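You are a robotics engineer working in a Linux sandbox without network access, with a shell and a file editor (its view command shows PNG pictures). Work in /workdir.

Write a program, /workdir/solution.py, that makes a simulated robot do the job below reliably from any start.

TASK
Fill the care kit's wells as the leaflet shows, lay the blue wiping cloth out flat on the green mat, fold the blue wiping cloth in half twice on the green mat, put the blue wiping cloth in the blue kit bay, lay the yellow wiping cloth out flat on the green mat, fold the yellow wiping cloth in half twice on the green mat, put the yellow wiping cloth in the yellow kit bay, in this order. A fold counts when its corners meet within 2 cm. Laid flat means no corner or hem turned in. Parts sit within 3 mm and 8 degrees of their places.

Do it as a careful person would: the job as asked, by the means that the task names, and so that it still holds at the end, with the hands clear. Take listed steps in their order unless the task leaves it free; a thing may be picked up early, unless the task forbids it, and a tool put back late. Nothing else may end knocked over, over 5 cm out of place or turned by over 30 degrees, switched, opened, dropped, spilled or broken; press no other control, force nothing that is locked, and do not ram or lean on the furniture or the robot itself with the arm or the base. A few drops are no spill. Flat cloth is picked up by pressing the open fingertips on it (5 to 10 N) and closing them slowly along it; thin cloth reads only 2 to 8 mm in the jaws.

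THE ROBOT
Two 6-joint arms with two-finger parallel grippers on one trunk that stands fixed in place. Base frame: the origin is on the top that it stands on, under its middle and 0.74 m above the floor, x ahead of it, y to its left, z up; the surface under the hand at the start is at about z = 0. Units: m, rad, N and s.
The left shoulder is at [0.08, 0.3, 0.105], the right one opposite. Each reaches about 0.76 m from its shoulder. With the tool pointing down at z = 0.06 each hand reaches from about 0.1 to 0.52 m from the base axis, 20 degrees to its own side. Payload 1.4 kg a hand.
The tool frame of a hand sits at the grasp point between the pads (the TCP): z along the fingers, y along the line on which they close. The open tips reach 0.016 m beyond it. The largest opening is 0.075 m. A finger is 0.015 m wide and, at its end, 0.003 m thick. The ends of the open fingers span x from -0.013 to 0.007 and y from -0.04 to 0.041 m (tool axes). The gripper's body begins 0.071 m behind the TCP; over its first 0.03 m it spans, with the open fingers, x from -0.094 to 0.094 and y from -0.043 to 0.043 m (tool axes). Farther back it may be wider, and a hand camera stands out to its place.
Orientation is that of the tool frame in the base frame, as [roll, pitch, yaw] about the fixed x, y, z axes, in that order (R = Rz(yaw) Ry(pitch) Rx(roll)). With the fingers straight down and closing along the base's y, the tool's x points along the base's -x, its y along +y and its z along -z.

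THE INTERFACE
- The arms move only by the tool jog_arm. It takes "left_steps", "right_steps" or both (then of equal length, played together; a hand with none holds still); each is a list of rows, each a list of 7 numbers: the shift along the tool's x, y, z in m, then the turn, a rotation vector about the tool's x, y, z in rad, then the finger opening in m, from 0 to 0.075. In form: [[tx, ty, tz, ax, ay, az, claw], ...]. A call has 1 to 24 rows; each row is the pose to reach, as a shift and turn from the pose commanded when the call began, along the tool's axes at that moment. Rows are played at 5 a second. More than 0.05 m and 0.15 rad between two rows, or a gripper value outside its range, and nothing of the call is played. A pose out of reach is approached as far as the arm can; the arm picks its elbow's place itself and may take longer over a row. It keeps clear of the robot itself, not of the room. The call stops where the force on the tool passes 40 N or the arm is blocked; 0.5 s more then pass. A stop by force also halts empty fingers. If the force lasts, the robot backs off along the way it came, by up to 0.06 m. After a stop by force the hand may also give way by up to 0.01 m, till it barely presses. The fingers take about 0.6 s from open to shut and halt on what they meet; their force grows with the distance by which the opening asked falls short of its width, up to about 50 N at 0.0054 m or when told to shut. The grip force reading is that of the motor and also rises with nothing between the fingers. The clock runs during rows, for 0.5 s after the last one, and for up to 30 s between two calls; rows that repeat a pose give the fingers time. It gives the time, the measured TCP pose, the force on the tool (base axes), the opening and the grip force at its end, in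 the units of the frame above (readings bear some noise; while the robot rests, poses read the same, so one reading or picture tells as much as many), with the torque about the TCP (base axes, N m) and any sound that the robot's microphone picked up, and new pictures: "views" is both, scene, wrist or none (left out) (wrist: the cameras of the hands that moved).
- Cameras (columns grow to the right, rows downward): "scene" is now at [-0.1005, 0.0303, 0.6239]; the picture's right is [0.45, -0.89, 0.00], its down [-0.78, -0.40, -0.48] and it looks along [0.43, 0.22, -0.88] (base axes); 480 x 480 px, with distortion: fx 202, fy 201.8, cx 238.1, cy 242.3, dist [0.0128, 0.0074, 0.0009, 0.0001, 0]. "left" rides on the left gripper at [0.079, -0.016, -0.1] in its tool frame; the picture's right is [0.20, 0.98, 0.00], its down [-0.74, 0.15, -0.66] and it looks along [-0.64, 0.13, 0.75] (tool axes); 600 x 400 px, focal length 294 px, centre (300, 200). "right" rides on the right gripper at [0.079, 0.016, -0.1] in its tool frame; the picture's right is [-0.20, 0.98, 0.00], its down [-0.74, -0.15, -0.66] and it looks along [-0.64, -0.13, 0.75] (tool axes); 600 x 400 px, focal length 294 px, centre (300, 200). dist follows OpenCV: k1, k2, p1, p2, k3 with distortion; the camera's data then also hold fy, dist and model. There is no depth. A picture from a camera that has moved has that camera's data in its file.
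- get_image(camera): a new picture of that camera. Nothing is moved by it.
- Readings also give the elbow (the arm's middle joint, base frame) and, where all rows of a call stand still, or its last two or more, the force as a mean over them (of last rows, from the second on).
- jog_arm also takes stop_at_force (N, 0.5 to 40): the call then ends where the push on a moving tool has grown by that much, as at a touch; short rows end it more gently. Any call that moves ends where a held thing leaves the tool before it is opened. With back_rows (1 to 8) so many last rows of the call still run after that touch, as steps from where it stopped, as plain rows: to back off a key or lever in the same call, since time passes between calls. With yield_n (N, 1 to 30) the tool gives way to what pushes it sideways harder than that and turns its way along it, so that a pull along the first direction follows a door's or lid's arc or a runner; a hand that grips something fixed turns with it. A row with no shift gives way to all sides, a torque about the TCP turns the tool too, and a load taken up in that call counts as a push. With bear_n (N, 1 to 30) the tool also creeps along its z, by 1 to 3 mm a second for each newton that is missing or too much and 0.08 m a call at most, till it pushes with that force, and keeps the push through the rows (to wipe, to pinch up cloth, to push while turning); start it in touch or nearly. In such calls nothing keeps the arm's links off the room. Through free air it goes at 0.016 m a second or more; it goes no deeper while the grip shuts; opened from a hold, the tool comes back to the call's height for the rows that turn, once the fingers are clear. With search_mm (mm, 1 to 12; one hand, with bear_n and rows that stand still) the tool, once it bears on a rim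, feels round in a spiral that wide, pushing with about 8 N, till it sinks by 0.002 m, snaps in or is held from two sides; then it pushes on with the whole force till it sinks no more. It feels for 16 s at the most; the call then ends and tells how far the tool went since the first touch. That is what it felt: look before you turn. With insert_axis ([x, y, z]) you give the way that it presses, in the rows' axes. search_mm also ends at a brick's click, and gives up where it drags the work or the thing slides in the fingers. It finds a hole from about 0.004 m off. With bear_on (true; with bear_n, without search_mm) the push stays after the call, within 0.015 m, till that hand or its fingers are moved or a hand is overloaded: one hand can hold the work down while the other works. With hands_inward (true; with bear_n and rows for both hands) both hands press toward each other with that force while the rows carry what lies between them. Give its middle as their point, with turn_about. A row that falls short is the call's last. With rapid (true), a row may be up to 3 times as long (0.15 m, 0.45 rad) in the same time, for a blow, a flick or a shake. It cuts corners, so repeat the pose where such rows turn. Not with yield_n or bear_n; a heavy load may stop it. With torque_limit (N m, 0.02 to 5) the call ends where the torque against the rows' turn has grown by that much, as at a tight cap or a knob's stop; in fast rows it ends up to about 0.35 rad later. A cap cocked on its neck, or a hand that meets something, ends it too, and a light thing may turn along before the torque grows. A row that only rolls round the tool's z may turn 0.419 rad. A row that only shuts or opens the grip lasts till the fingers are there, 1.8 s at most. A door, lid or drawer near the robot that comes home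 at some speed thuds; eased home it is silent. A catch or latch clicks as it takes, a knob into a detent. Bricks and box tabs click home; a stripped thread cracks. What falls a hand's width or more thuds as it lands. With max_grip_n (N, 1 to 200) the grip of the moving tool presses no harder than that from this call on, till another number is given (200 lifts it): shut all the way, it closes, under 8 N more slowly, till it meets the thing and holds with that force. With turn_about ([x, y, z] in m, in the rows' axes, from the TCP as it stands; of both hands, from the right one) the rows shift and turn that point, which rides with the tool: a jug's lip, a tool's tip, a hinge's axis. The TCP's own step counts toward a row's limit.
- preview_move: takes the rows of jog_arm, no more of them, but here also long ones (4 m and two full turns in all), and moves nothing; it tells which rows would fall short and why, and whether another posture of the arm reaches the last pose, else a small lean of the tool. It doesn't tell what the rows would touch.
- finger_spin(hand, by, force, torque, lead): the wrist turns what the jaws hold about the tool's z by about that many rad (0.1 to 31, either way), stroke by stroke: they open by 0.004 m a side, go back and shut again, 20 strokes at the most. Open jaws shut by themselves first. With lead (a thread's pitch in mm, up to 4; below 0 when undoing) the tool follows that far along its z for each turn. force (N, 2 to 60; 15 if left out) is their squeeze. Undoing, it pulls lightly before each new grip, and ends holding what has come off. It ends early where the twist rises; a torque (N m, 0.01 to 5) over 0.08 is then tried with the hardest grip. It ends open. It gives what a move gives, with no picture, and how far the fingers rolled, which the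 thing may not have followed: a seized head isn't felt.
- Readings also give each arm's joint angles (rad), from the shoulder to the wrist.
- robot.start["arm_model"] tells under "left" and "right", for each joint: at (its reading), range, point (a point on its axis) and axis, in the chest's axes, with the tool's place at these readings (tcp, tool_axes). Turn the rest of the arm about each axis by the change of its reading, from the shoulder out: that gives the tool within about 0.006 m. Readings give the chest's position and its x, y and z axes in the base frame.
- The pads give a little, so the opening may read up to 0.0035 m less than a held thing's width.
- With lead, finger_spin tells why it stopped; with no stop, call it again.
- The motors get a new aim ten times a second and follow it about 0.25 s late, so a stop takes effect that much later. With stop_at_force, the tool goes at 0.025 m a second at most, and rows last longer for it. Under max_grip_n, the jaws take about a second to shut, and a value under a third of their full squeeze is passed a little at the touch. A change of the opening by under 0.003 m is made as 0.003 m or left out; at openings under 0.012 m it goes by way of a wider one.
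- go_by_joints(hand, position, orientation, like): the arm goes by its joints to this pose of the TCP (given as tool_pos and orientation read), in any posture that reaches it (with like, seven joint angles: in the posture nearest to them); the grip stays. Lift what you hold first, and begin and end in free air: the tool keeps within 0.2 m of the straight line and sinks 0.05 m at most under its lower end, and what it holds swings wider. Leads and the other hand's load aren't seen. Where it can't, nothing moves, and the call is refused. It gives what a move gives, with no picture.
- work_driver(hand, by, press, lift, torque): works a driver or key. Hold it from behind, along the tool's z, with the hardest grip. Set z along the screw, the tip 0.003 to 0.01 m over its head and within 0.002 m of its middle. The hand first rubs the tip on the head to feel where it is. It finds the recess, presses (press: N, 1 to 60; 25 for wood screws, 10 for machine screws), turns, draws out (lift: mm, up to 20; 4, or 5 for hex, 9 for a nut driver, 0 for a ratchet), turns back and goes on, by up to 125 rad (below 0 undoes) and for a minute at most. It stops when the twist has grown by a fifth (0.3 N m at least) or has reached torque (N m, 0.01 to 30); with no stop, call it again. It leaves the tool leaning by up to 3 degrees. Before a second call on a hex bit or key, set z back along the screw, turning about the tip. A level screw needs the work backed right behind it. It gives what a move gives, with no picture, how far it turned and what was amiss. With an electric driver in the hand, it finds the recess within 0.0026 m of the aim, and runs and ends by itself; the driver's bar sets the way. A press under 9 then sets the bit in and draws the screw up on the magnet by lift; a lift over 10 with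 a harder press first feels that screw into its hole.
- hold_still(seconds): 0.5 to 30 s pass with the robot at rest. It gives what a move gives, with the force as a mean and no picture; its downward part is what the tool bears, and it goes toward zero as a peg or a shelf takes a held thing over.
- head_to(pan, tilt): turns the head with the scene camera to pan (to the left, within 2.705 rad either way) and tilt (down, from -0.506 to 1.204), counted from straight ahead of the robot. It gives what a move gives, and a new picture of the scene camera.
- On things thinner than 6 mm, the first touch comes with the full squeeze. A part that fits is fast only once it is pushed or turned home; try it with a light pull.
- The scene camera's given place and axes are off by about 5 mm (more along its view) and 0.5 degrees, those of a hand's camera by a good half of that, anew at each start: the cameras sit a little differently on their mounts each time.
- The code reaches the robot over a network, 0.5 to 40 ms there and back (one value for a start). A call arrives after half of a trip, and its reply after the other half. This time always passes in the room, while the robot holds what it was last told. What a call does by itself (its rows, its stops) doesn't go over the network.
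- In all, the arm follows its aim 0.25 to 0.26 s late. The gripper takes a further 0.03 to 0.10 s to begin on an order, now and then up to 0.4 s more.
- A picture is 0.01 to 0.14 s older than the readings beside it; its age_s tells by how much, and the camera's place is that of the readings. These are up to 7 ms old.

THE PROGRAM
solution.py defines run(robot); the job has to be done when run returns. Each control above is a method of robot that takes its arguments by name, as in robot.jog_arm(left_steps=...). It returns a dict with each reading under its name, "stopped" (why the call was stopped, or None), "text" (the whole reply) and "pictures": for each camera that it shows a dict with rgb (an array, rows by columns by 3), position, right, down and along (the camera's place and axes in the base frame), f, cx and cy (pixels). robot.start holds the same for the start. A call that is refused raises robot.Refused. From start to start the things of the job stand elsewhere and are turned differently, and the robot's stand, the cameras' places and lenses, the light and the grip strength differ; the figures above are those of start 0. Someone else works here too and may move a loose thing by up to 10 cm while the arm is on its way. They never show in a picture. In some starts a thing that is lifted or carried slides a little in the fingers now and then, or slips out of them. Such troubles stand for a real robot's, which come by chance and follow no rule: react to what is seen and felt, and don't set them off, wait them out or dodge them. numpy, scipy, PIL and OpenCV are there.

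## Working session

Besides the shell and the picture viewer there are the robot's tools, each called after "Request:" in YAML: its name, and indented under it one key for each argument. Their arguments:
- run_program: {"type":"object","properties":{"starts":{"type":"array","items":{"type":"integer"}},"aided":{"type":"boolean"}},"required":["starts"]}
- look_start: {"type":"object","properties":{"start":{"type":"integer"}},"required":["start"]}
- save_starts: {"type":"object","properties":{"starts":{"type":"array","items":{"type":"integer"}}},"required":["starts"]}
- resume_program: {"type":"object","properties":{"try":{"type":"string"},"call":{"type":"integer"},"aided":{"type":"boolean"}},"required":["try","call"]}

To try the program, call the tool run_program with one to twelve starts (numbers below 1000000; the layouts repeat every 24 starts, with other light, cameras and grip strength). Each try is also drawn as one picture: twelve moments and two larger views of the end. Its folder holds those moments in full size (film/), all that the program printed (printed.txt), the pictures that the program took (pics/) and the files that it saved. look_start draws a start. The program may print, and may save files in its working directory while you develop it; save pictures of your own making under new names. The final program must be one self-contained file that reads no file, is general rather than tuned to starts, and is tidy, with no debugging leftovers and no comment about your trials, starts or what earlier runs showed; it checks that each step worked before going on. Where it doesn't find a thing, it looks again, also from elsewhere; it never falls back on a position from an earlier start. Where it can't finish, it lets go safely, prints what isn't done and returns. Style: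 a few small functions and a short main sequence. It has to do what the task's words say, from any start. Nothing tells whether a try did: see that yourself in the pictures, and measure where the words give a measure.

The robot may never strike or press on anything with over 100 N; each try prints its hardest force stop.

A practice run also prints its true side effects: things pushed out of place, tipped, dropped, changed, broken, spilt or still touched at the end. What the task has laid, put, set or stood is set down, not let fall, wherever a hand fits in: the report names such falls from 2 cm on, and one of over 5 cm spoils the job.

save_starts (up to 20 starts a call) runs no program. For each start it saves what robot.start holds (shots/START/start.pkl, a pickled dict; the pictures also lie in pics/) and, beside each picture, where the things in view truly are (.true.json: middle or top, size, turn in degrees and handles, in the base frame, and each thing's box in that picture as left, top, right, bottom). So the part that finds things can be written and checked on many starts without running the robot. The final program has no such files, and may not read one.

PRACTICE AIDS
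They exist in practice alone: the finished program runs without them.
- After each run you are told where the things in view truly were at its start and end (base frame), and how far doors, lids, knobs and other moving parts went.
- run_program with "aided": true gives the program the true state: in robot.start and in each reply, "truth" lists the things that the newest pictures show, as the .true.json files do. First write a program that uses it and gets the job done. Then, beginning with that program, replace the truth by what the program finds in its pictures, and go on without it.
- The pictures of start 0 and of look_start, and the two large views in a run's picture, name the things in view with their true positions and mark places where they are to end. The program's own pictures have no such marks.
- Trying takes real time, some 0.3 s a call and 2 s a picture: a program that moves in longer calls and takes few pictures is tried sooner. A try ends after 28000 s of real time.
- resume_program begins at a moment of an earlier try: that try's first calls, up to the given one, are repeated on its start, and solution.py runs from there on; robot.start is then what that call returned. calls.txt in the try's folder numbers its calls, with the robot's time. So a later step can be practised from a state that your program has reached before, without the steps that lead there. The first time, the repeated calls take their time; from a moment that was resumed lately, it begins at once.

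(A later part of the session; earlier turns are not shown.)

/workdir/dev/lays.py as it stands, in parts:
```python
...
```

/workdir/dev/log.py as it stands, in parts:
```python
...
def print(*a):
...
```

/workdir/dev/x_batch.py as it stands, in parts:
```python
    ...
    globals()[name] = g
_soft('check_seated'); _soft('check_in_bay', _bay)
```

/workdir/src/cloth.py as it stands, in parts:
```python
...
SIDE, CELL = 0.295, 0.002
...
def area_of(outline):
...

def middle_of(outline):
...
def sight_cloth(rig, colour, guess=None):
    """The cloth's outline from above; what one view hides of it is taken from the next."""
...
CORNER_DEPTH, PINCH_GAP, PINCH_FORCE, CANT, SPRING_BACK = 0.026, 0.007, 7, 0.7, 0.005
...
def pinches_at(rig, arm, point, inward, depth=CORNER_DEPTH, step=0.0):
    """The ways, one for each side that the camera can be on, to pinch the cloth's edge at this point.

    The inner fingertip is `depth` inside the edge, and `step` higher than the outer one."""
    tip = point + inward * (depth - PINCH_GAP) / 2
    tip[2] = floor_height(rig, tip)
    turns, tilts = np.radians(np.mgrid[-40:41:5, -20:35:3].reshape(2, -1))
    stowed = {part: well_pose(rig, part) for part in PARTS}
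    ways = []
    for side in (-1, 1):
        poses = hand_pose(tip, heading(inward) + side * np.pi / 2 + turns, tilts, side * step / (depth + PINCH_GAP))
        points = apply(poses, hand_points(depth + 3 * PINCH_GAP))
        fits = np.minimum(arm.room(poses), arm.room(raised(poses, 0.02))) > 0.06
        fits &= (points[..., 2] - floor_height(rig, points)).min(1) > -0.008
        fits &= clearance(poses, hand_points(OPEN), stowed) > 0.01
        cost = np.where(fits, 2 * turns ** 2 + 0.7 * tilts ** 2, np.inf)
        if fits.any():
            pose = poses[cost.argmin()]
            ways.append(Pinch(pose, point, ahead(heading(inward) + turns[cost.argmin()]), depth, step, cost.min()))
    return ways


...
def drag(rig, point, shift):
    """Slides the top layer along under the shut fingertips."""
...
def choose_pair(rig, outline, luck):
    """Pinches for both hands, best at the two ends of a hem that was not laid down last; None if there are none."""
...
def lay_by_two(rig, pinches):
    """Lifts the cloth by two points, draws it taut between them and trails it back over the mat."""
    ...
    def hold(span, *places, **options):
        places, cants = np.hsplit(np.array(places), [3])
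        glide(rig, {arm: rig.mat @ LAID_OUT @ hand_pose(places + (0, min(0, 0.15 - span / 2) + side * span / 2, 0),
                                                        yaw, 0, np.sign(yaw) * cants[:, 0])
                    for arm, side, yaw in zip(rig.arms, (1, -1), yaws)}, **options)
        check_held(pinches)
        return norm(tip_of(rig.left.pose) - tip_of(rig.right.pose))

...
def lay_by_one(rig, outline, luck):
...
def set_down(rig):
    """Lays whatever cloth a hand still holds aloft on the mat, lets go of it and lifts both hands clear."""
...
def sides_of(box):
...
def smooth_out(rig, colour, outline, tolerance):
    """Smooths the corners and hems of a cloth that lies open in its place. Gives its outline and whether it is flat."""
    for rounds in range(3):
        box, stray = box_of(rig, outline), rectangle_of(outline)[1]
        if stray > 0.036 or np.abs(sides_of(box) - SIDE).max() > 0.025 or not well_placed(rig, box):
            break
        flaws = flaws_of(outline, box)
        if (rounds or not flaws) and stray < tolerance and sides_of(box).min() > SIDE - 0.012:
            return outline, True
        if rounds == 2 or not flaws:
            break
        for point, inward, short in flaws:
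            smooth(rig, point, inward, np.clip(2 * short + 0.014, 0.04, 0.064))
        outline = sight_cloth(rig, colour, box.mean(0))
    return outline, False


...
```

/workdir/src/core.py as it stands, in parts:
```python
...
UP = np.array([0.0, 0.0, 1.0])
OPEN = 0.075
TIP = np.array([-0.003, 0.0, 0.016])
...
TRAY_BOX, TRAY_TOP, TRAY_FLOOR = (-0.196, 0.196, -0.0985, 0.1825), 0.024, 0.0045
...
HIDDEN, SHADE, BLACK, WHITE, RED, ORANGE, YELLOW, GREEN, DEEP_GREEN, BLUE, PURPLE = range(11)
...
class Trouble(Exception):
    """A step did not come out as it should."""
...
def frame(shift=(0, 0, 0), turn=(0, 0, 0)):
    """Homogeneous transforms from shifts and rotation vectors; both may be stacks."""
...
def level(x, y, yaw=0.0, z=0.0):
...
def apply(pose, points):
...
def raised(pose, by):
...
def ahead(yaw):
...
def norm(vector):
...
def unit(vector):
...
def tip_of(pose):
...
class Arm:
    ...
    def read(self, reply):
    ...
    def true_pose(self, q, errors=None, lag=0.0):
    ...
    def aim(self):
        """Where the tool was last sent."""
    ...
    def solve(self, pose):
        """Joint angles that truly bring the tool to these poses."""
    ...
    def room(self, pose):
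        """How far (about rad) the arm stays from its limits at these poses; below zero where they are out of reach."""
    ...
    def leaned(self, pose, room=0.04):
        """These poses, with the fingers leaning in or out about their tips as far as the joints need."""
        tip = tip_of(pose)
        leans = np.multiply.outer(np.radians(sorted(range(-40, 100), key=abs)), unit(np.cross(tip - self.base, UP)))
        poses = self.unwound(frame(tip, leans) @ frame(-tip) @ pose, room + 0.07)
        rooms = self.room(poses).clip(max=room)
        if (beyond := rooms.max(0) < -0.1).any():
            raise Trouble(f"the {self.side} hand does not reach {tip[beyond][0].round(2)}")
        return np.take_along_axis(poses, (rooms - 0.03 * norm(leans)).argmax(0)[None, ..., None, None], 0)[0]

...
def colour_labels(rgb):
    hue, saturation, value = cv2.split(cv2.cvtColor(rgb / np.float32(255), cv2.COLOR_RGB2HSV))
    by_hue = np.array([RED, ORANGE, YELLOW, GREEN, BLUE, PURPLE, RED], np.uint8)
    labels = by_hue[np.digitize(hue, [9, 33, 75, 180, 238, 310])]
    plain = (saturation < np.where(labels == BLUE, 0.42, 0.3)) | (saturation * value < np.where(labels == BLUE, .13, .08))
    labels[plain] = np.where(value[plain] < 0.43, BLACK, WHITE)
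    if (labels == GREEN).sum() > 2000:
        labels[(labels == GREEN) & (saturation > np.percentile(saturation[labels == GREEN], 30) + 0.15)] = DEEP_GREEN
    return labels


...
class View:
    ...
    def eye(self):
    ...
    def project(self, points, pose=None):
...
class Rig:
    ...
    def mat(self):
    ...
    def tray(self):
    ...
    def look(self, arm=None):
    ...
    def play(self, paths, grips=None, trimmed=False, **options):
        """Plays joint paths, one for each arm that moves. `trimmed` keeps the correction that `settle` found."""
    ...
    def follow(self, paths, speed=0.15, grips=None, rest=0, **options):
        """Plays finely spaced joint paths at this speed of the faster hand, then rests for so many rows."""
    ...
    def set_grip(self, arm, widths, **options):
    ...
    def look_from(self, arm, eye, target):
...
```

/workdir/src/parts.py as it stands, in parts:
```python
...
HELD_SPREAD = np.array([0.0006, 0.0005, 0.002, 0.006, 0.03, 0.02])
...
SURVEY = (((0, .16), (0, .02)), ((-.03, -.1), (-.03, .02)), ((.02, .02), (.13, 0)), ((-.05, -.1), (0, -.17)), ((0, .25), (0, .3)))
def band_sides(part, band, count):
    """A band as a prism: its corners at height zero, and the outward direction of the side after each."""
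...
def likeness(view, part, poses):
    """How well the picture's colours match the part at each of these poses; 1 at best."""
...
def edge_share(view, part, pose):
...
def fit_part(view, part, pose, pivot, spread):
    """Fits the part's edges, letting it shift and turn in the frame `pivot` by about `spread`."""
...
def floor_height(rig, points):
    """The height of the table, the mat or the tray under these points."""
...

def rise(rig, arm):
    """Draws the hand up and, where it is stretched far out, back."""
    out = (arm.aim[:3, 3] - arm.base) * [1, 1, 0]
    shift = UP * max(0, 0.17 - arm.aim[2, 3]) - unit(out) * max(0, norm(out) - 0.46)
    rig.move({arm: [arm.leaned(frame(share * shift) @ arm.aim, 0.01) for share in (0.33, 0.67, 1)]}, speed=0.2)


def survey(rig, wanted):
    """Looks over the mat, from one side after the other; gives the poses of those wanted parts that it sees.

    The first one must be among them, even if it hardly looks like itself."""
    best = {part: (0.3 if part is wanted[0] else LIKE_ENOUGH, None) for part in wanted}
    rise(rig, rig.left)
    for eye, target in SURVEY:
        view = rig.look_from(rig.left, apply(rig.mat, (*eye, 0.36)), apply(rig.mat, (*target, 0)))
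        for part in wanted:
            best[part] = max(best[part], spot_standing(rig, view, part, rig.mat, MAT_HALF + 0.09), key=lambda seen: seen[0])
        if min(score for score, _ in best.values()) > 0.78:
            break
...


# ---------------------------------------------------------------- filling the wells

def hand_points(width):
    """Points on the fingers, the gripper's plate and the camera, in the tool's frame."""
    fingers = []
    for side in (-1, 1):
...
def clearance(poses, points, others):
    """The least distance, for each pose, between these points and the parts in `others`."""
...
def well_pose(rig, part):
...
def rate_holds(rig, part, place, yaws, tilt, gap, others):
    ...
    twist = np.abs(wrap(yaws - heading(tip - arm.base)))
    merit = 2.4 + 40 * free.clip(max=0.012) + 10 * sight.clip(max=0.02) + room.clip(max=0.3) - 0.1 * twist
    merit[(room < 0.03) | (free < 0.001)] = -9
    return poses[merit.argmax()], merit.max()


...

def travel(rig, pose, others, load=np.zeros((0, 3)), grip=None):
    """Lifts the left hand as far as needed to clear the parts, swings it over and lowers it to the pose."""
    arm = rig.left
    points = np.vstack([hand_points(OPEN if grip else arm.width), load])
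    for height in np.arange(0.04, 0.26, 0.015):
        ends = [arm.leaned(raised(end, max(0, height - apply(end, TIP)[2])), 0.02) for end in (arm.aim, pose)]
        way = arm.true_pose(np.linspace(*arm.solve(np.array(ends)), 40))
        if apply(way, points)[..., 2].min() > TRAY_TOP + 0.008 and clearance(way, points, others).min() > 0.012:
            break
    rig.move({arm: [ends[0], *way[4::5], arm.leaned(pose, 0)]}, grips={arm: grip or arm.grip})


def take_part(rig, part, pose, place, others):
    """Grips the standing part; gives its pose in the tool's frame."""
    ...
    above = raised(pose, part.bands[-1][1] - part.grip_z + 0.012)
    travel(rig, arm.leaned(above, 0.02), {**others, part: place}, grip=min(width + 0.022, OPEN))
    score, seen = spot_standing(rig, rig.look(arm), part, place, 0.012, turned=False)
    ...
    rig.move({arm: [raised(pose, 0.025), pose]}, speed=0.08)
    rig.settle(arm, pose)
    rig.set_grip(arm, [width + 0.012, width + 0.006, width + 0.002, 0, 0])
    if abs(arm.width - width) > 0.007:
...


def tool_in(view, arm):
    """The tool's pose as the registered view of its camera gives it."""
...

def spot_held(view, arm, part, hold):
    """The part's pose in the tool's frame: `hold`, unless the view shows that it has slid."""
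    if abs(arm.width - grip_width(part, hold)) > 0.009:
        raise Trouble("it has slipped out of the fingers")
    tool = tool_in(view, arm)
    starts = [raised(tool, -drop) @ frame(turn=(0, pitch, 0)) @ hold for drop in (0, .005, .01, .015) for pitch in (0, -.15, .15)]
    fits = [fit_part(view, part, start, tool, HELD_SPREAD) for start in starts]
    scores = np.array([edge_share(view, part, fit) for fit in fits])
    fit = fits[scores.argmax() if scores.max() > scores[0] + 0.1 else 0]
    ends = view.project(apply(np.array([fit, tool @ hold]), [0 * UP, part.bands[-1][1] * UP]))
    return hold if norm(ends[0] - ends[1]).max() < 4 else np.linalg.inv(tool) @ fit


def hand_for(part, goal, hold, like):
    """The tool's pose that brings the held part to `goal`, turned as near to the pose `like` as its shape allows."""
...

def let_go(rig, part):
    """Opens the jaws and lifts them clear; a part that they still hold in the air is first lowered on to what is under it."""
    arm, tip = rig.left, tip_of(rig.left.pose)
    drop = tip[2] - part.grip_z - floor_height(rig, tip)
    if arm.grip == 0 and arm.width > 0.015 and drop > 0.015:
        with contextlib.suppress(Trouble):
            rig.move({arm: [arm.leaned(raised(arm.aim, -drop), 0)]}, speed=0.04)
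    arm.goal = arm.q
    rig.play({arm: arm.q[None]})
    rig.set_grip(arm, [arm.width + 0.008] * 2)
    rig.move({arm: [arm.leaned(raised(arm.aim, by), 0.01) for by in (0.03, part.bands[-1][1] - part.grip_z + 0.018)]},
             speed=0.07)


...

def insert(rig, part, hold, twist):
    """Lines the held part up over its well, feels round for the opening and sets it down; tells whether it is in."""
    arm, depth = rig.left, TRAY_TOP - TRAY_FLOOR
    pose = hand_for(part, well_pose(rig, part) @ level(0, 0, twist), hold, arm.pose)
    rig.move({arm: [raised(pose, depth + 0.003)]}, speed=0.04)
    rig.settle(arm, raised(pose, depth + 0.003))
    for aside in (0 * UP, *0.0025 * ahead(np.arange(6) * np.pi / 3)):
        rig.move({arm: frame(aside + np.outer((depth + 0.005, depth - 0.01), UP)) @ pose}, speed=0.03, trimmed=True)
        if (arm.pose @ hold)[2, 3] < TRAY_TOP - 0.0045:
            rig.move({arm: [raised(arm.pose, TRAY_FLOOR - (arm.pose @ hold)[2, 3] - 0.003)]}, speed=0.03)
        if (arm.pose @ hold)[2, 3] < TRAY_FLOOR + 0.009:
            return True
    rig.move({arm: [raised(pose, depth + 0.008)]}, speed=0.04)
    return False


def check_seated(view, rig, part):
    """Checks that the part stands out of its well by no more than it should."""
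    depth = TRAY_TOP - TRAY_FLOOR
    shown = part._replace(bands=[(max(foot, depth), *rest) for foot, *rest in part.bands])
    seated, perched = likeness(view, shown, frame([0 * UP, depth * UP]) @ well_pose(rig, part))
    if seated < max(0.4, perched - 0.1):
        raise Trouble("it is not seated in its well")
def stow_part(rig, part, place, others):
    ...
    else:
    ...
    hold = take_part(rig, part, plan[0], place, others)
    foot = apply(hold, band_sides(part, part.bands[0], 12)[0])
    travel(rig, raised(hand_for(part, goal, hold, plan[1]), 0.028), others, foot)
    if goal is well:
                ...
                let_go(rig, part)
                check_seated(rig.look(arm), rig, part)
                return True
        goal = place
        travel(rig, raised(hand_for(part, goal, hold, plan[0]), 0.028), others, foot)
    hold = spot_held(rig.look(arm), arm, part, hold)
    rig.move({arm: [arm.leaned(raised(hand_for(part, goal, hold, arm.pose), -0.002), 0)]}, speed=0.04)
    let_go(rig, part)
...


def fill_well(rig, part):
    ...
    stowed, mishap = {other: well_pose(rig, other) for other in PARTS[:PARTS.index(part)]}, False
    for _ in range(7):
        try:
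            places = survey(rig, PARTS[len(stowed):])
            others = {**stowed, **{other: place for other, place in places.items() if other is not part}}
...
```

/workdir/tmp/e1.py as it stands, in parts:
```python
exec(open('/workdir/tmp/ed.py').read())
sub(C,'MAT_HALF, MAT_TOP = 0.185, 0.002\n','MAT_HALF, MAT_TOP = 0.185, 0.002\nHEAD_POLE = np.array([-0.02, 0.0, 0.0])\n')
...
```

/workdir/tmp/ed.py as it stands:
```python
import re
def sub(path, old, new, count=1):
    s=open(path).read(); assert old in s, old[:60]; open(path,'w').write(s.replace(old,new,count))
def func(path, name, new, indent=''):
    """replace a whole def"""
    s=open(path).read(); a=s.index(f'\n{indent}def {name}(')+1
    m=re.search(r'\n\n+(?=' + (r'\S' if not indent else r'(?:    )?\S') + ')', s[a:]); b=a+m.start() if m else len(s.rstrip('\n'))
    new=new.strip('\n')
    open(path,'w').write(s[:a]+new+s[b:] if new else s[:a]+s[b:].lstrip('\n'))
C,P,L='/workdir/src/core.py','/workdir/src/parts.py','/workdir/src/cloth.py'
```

View /workdir/tmp/a.png

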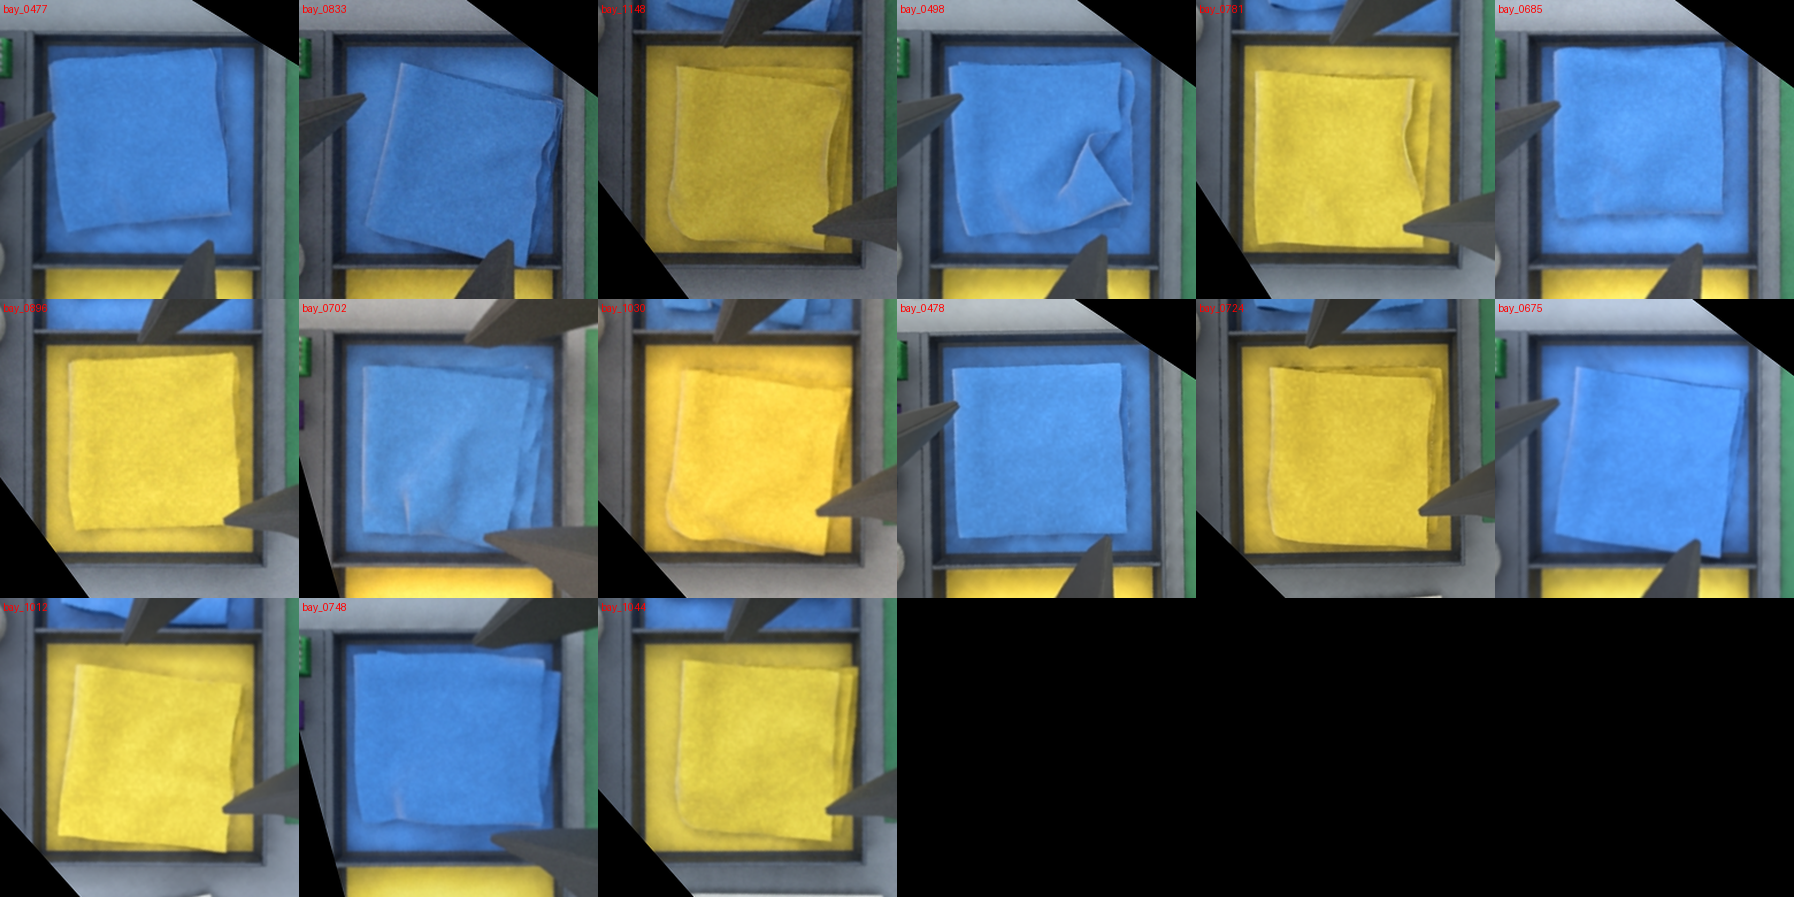

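```bash
cd /workdir && python3 - <<'E'
import re,glob,numpy as np
for f in sorted(glob.glob('runs/069_start*/log.txt')):
    seq=[]
    for l in open(f).read().split('\n'):
        m=re.search(r'\] (half|quarter|bay) (\[\[.*?\]\])',l)
        if m: seq.append((m.group(1),np.array(eval(m.group(2)))))
        if m and m.group(1)=='bay':
            H=[s for s in seq if s[0]=='half'][-1][1]; r=np.argsort(H[:,1])[:2]; i=r[H[r,2].argmin()]
            print(f.split('/')[1][9:],[(s[1][i]-H[i])[:2].tolist() for s in seq if s[0]=='quarter'],end='; '); seq=[]
E
cat > tmp/e70.py <<'E'
exec(open('/workdir/tmp/ed.py').read())
# ---- core
sub(C,'''    if (labels == GREEN).sum() > 2000:
        labels[(labels == GREEN) & (saturation > np.percentile(saturation[labels == GREEN], 30) + 0.15)] = DEEP_GREEN
''','''    if (green := labels == GREEN).sum() > 2000:
        vivid = saturation + 0.3 * (value / np.median(value[green]) - 1).clip(0)
        labels[green & (vivid > np.percentile(saturation[green], 30) + 0.15)] = DEEP_GREEN
''')
sub(C,'''        tip = tip_of(pose)
        leans =''','''        if (self.room(pose) >= room).all():
            return pose
        tip = tip_of(pose)
        leans =''')
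func(C,'move','''
    def move(self, ways, room=0.01, **options):
        """Takes the hands in straight lines through their poses; they lean wherever the reach needs it."""
        poses = {arm: np.concatenate([*map(between, [arm.aim, *way], way)]) for arm, way in ways.items()}
        self.follow({arm: np.vstack([arm.goal, arm.solve(arm.leaned(way, room))]) for arm, way in poses.items()}, **options)
''','    ')
func(C,'settle','''
    def settle(self, arm):
        """Works the joints' friction and the load's sag off, until the fingertips are where they were sent."""
        goal, tip = arm.goal, tip_of(arm.aim)
        for _ in range(4):
            if norm(tip_of(arm.pose) - tip) < 0.0012:
                break
            self.play({arm: (arm.command + 0.7 * np.clip(goal - arm.q, -0.03, 0.03))[None]})
        arm.goal = goal
''','    ')
open(C,'a').write('''

def find_tray_again(rig):
    """Fits the tray anew from above, in case it has been pushed; gives the view."""
    rig.doubt[rig.TRAY, rig.TRAY] += np.diag(rig.SPREAD[rig.TRAY] ** 2)
    return rig.look_from(rig.left, apply(rig.tray, (0, -0.04, 0.34)), rig.tray[:3, 3])
''')
# ---- parts
func(P,'rise','''
def rise(rig, arm):
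    """Draws the hand up and, where it is stretched far out, back."""
    out = (arm.aim[:3, 3] - arm.base) * [1, 1, 0]
    shift = UP * max(0, 0.17 - arm.aim[2, 3]) - unit(out) * max(0, norm(out) - 0.46)
    rig.move({arm: [frame(shift) @ arm.aim]}, 0.04, speed=0.2)
''')
sub(P,"+ room.clip(max=0.3) - 0.1 * twist\n","- 0.1 * twist\n    merit += room.clip(max=0.3) + 8 * room.clip(max=0.075)\n")
func(P,'travel','''
def travel(rig, pose, others, load=np.zeros((0, 3)), grip=None):
    """Lifts the left hand as far as needed to clear the parts, swings it over the table and lowers it to the pose."""
    arm = rig.left
    points = np.vstack([hand_points(OPEN if grip else arm.width), load])
    for height in np.arange(0.04, 0.26, 0.01):
        ends = [arm.leaned(raised(end, max(0, height - tip_of(end)[2]))) for end in (arm.aim, pose)]
        way = arm.true_pose(np.linspace(*arm.solve(np.array(ends)), 40))
        way[:, 0, 3] = way[:, 0, 3].clip(max=max(*way[[0, -1], 0, 3], rig.mat[0, 3] + 0.07))
        if apply(way, points)[..., 2].min() > TRAY_TOP + 0.008 and clearance(way, points, others).min() > 0.012:
            break
    rig.move({arm: [ends[0], *way[4::5], pose]}, speed=0.15 if grip else 0.1, grips={arm: grip or arm.grip}, rest=2)
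''')
sub(P,"travel(rig, arm.leaned(above, 0.02), {","travel(rig, above, {")
sub(P,"    rig.settle(arm, pose)\n","    rig.settle(arm)\n")
func(P,'spot_held','''
def spot_held(view, arm, part, hold):
    """The part's pose in the tool's frame: `hold`, unless the view shows that it has slid."""
    if not holds_part(arm):
        raise Trouble("it has slipped out of the fingers")
    tool = tool_in(view, arm)
    starts = [raised(tool, -drop) @ frame(turn=(0, pitch, 0)) @ hold
              for drop in np.arange(0, part.bands[-1][1] - part.grip_z, 0.005) for pitch in (0, -0.15, 0.15)]
    fits = np.array([fit_part(view, part, start, tool, HELD_SPREAD) for start in starts])
    scores = [edge_share(view, part, fit) for fit in fits] + likeness(view, part, fits)
    fit = fits[scores.argmax() if scores.max() > scores[0] + 0.17 else 0]
    ends = view.project(apply(np.array([fit, tool @ hold]), [0 * UP, part.bands[-1][1] * UP]))
    return hold if norm(ends[0] - ends[1]).max() < 4 else np.linalg.inv(tool) @ fit
''')
sub(P,"def spot_held(","def holds_part(arm):\n    return arm.grip == 0 and arm.width > 0.015\n\n\ndef spot_held(")
func(P,'let_go','''
def let_go(rig, part):
    """Opens the jaws and lifts them clear. A part that they hold in the air is first lowered on to what is under it."""
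    arm, tip = rig.left, tip_of(rig.left.pose)
    drop = tip[2] - part.bands[-1][1] - floor_height(rig, tip)
    if holds_part(arm) and drop > 0:
        with contextlib.suppress(Trouble):
            rig.move({arm: [raised(arm.aim, -drop - 0.02)]}, speed=0.04)
    rig.follow({arm: np.linspace(arm.command, arm.q, 4)})
    rig.set_grip(arm, [arm.width + 0.008] * 2)
    rig.move({arm: [raised(arm.aim, by) for by in (0.03, part.bands[-1][1] - part.grip_z + 0.018)]}, speed=0.07)
''')
func(P,'insert','''
def insert(rig, part, hold, twist):
    """Lines the held part up over its well, feels round for the opening and sets it down; tells whether it is in."""
    arm, depth = rig.left, TRAY_TOP - TRAY_FLOOR
    pose = hand_for(part, well_pose(rig, part) @ level(0, 0, twist), hold, arm.pose)

    def sunk():
        return TRAY_TOP - (arm.pose @ hold)[2, 3]

    rig.move({arm: [raised(pose, depth + 0.003)]}, speed=0.04)
    rig.settle(arm)
    for aside in (0 * UP, *0.0025 * ahead(np.arange(6) * np.pi / 3)):
        rig.move({arm: frame(aside + np.outer((depth + 0.005, depth - 0.01), UP)) @ pose}, speed=0.03, trimmed=True)
        if sunk() > 0.0045:
            rig.move({arm: [raised(arm.pose, sunk() - depth - 0.003)]}, speed=0.03)
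        if sunk() > 0.0105:
            break
    if sunk() > 0.0055 and holds_part(arm):
        return True
    rig.move({arm: [raised(pose, depth + 0.015)]}, speed=0.04, rest=1)
    return False
''')
func(P,'check_seated','')
sub(P,"                check_seated(rig.look(arm), rig, part)\n","")
sub(P,"foot = apply(hold, band_sides(part, part.bands[0], 12)[0])","foot = apply(hold, band_sides(part, part.bands[0], 12)[0] - ROOM_TO_SLIDE * UP)")
sub(P,"plan[1]), 0.028)","plan[1]), 0.028 + ROOM_TO_SLIDE)"); sub(P,"plan[0]), 0.028)","plan[0]), 0.028 + ROOM_TO_SLIDE)")
sub(P,"filling the wells\n","filling the wells\n\nROOM_TO_SLIDE = 0.011\n\n")
sub(P,"[arm.leaned(raised(hand_for(part, goal, hold, arm.pose), -0.002), 0)]","[raised(hand_for(part, goal, hold, arm.pose), -0.002)]")
sub(P,'''    for _ in range(7):
        try:
''','''    for attempt in range(8):
        try:
            rise(rig, rig.left)
            if attempt:
                find_tray_again(rig)
''')
sub(P,"    rise(rig, rig.left)\n    for eye, target in SURVEY","    for eye, target in SURVEY")
# ---- cloth
sub(L,'''        points = apply(poses, hand_points(depth + 3 * PINCH_GAP))
''','''        points = apply(poses, np.vstack([hand_points(width), swept]))
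''')
sub(L,'''    ways = []
    for side in (-1, 1):''','''    width = depth + 3 * PINCH_GAP
    swept = TIP + np.mgrid[-0.008:0.009:0.008, -width / 2:width / 2:0.003, 0:1].reshape(3, -1).T
    ways = []
    for side in (-1, 1):''')
sub(L,"min(0, 0.15 - span / 2) + side * span / 2","side * span / 2 - abs(0.148 - span / 2)")
func(L,'spread','''
def part_corners(rig, outline):
    """If the cloth lies folded to a triangle, slides the upper corner off the lower one, so that only one is taken."""
    area, ends = cv2.minEnclosingTriangle(outline[:, None, :2].astype(np.float32))
    ends = np.c_[ends[:, 0], outline[:3, 2]]
    apex = ends[sides_of(ends).argmax() - 1]
    if area_of(outline) > max(0.4 * SIDE ** 2, 0.8 * area) and norm(outline - apex).min() < 0.03:
        apex = outline[norm(outline - apex).argmin()]
        inward = unit(ends.mean(0) - apex)
        drag(rig, apex + 0.035 * inward, 0.04 * inward)


def spread(rig, colour, luck, guess=None):
    """Lays the cloth out again and again until it lies flat on the mat; gives its outline."""
    for lays in range(1, 30):
        outline = sight_cloth(rig, colour, guess)
        try:
            outline, flat = smooth_out(rig, colour, outline, min(0.009 + 0.0003 * lays, 0.014))
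            if flat:
                return outline
            if (lays % 7 or area_of(outline) > 0.55 * SIDE ** 2) and (pair := choose_pair(rig, outline, luck)):
                part_corners(rig, outline)
                lay_by_two(rig, pair)
            else:
                lay_by_one(rig, outline, luck)
            guess = rig.mat[:3, 3]
        except Trouble as trouble:
            print(f"Laying the cloth out again: {trouble}.")
            set_down(rig)
            guess = middle_of(outline)
    raise Trouble("it would not lie flat")
''')
sub(L,"sides_of(box).min() > SIDE - 0.012","sides_of(box).min() > SIDE - tolerance - 0.003")
E
python3 tmp/e70.py && python3 - <<'E'
exec(open('dev/off.py').read())
import re
# which stored outlines count as triangles
__name__='x'; sys.argv=['','069,048']; exec(open('dev/lays.py').read())
for r in R:
    if not .33<r['area']<.62 or r['P'] is None: continue
    im=cv2.imread(f"runs/{r['run']}/top_{r['n']:04d}.png"); pts=np.argwhere((im==255).all(2)).astype(np.float32)
    if len(pts)<50 or len(pts)>600: continue
    a,e=cv2.minEnclosingTriangle(pts[:,None]); e=e[:,0]; s=sides_of(e); ap=e[s.argmax()-1]; D=norm(r['P'][:,None,:2]-r['P'][:,:2])+np.eye(4)*999
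    print(r['run'][:3]+r['run'][9:],r['n'],r['area'],round(r['area']*295**2/a,2),int(norm(pts-ap).min()),int(D.min()),end=' | ')
E
```

```text
36 [[0, 0], [0, 0]]; 40 [[0, 0], [0, 0]]; 40 [[0, 0], [0, 0]]; 41 [[0, 0], [0, 0]]; 41 [[0, 0], [0, 0]]; 42 [[0, 0], [0, 0]]; 42 [[0, 0], [0, 0]]; 43 [[1, -1], [1, -1]]; 43 [[0, 0], [0, 0]]; 44 [[0, 0], [0, 0]]; 44 [[0, 0], [0, 0]]; 45 [[0, 0], [0, 0]]; 45 [[0, 0], [0, 0]]; 5 [[0, -1], [-1, -1]]; 5 [[0, 0], [0, 0]]; 
```

```bash
cd /workdir && ls && wc -l src/*.py
```

```text
dev
pics
runs
shots
solution.py
src
src_bak_055
src_bak_062
src_bak_069
start0
tmp
  601 src/cloth.py
  577 src/core.py
   21 src/main.py
  420 src/parts.py
 1619 total
```

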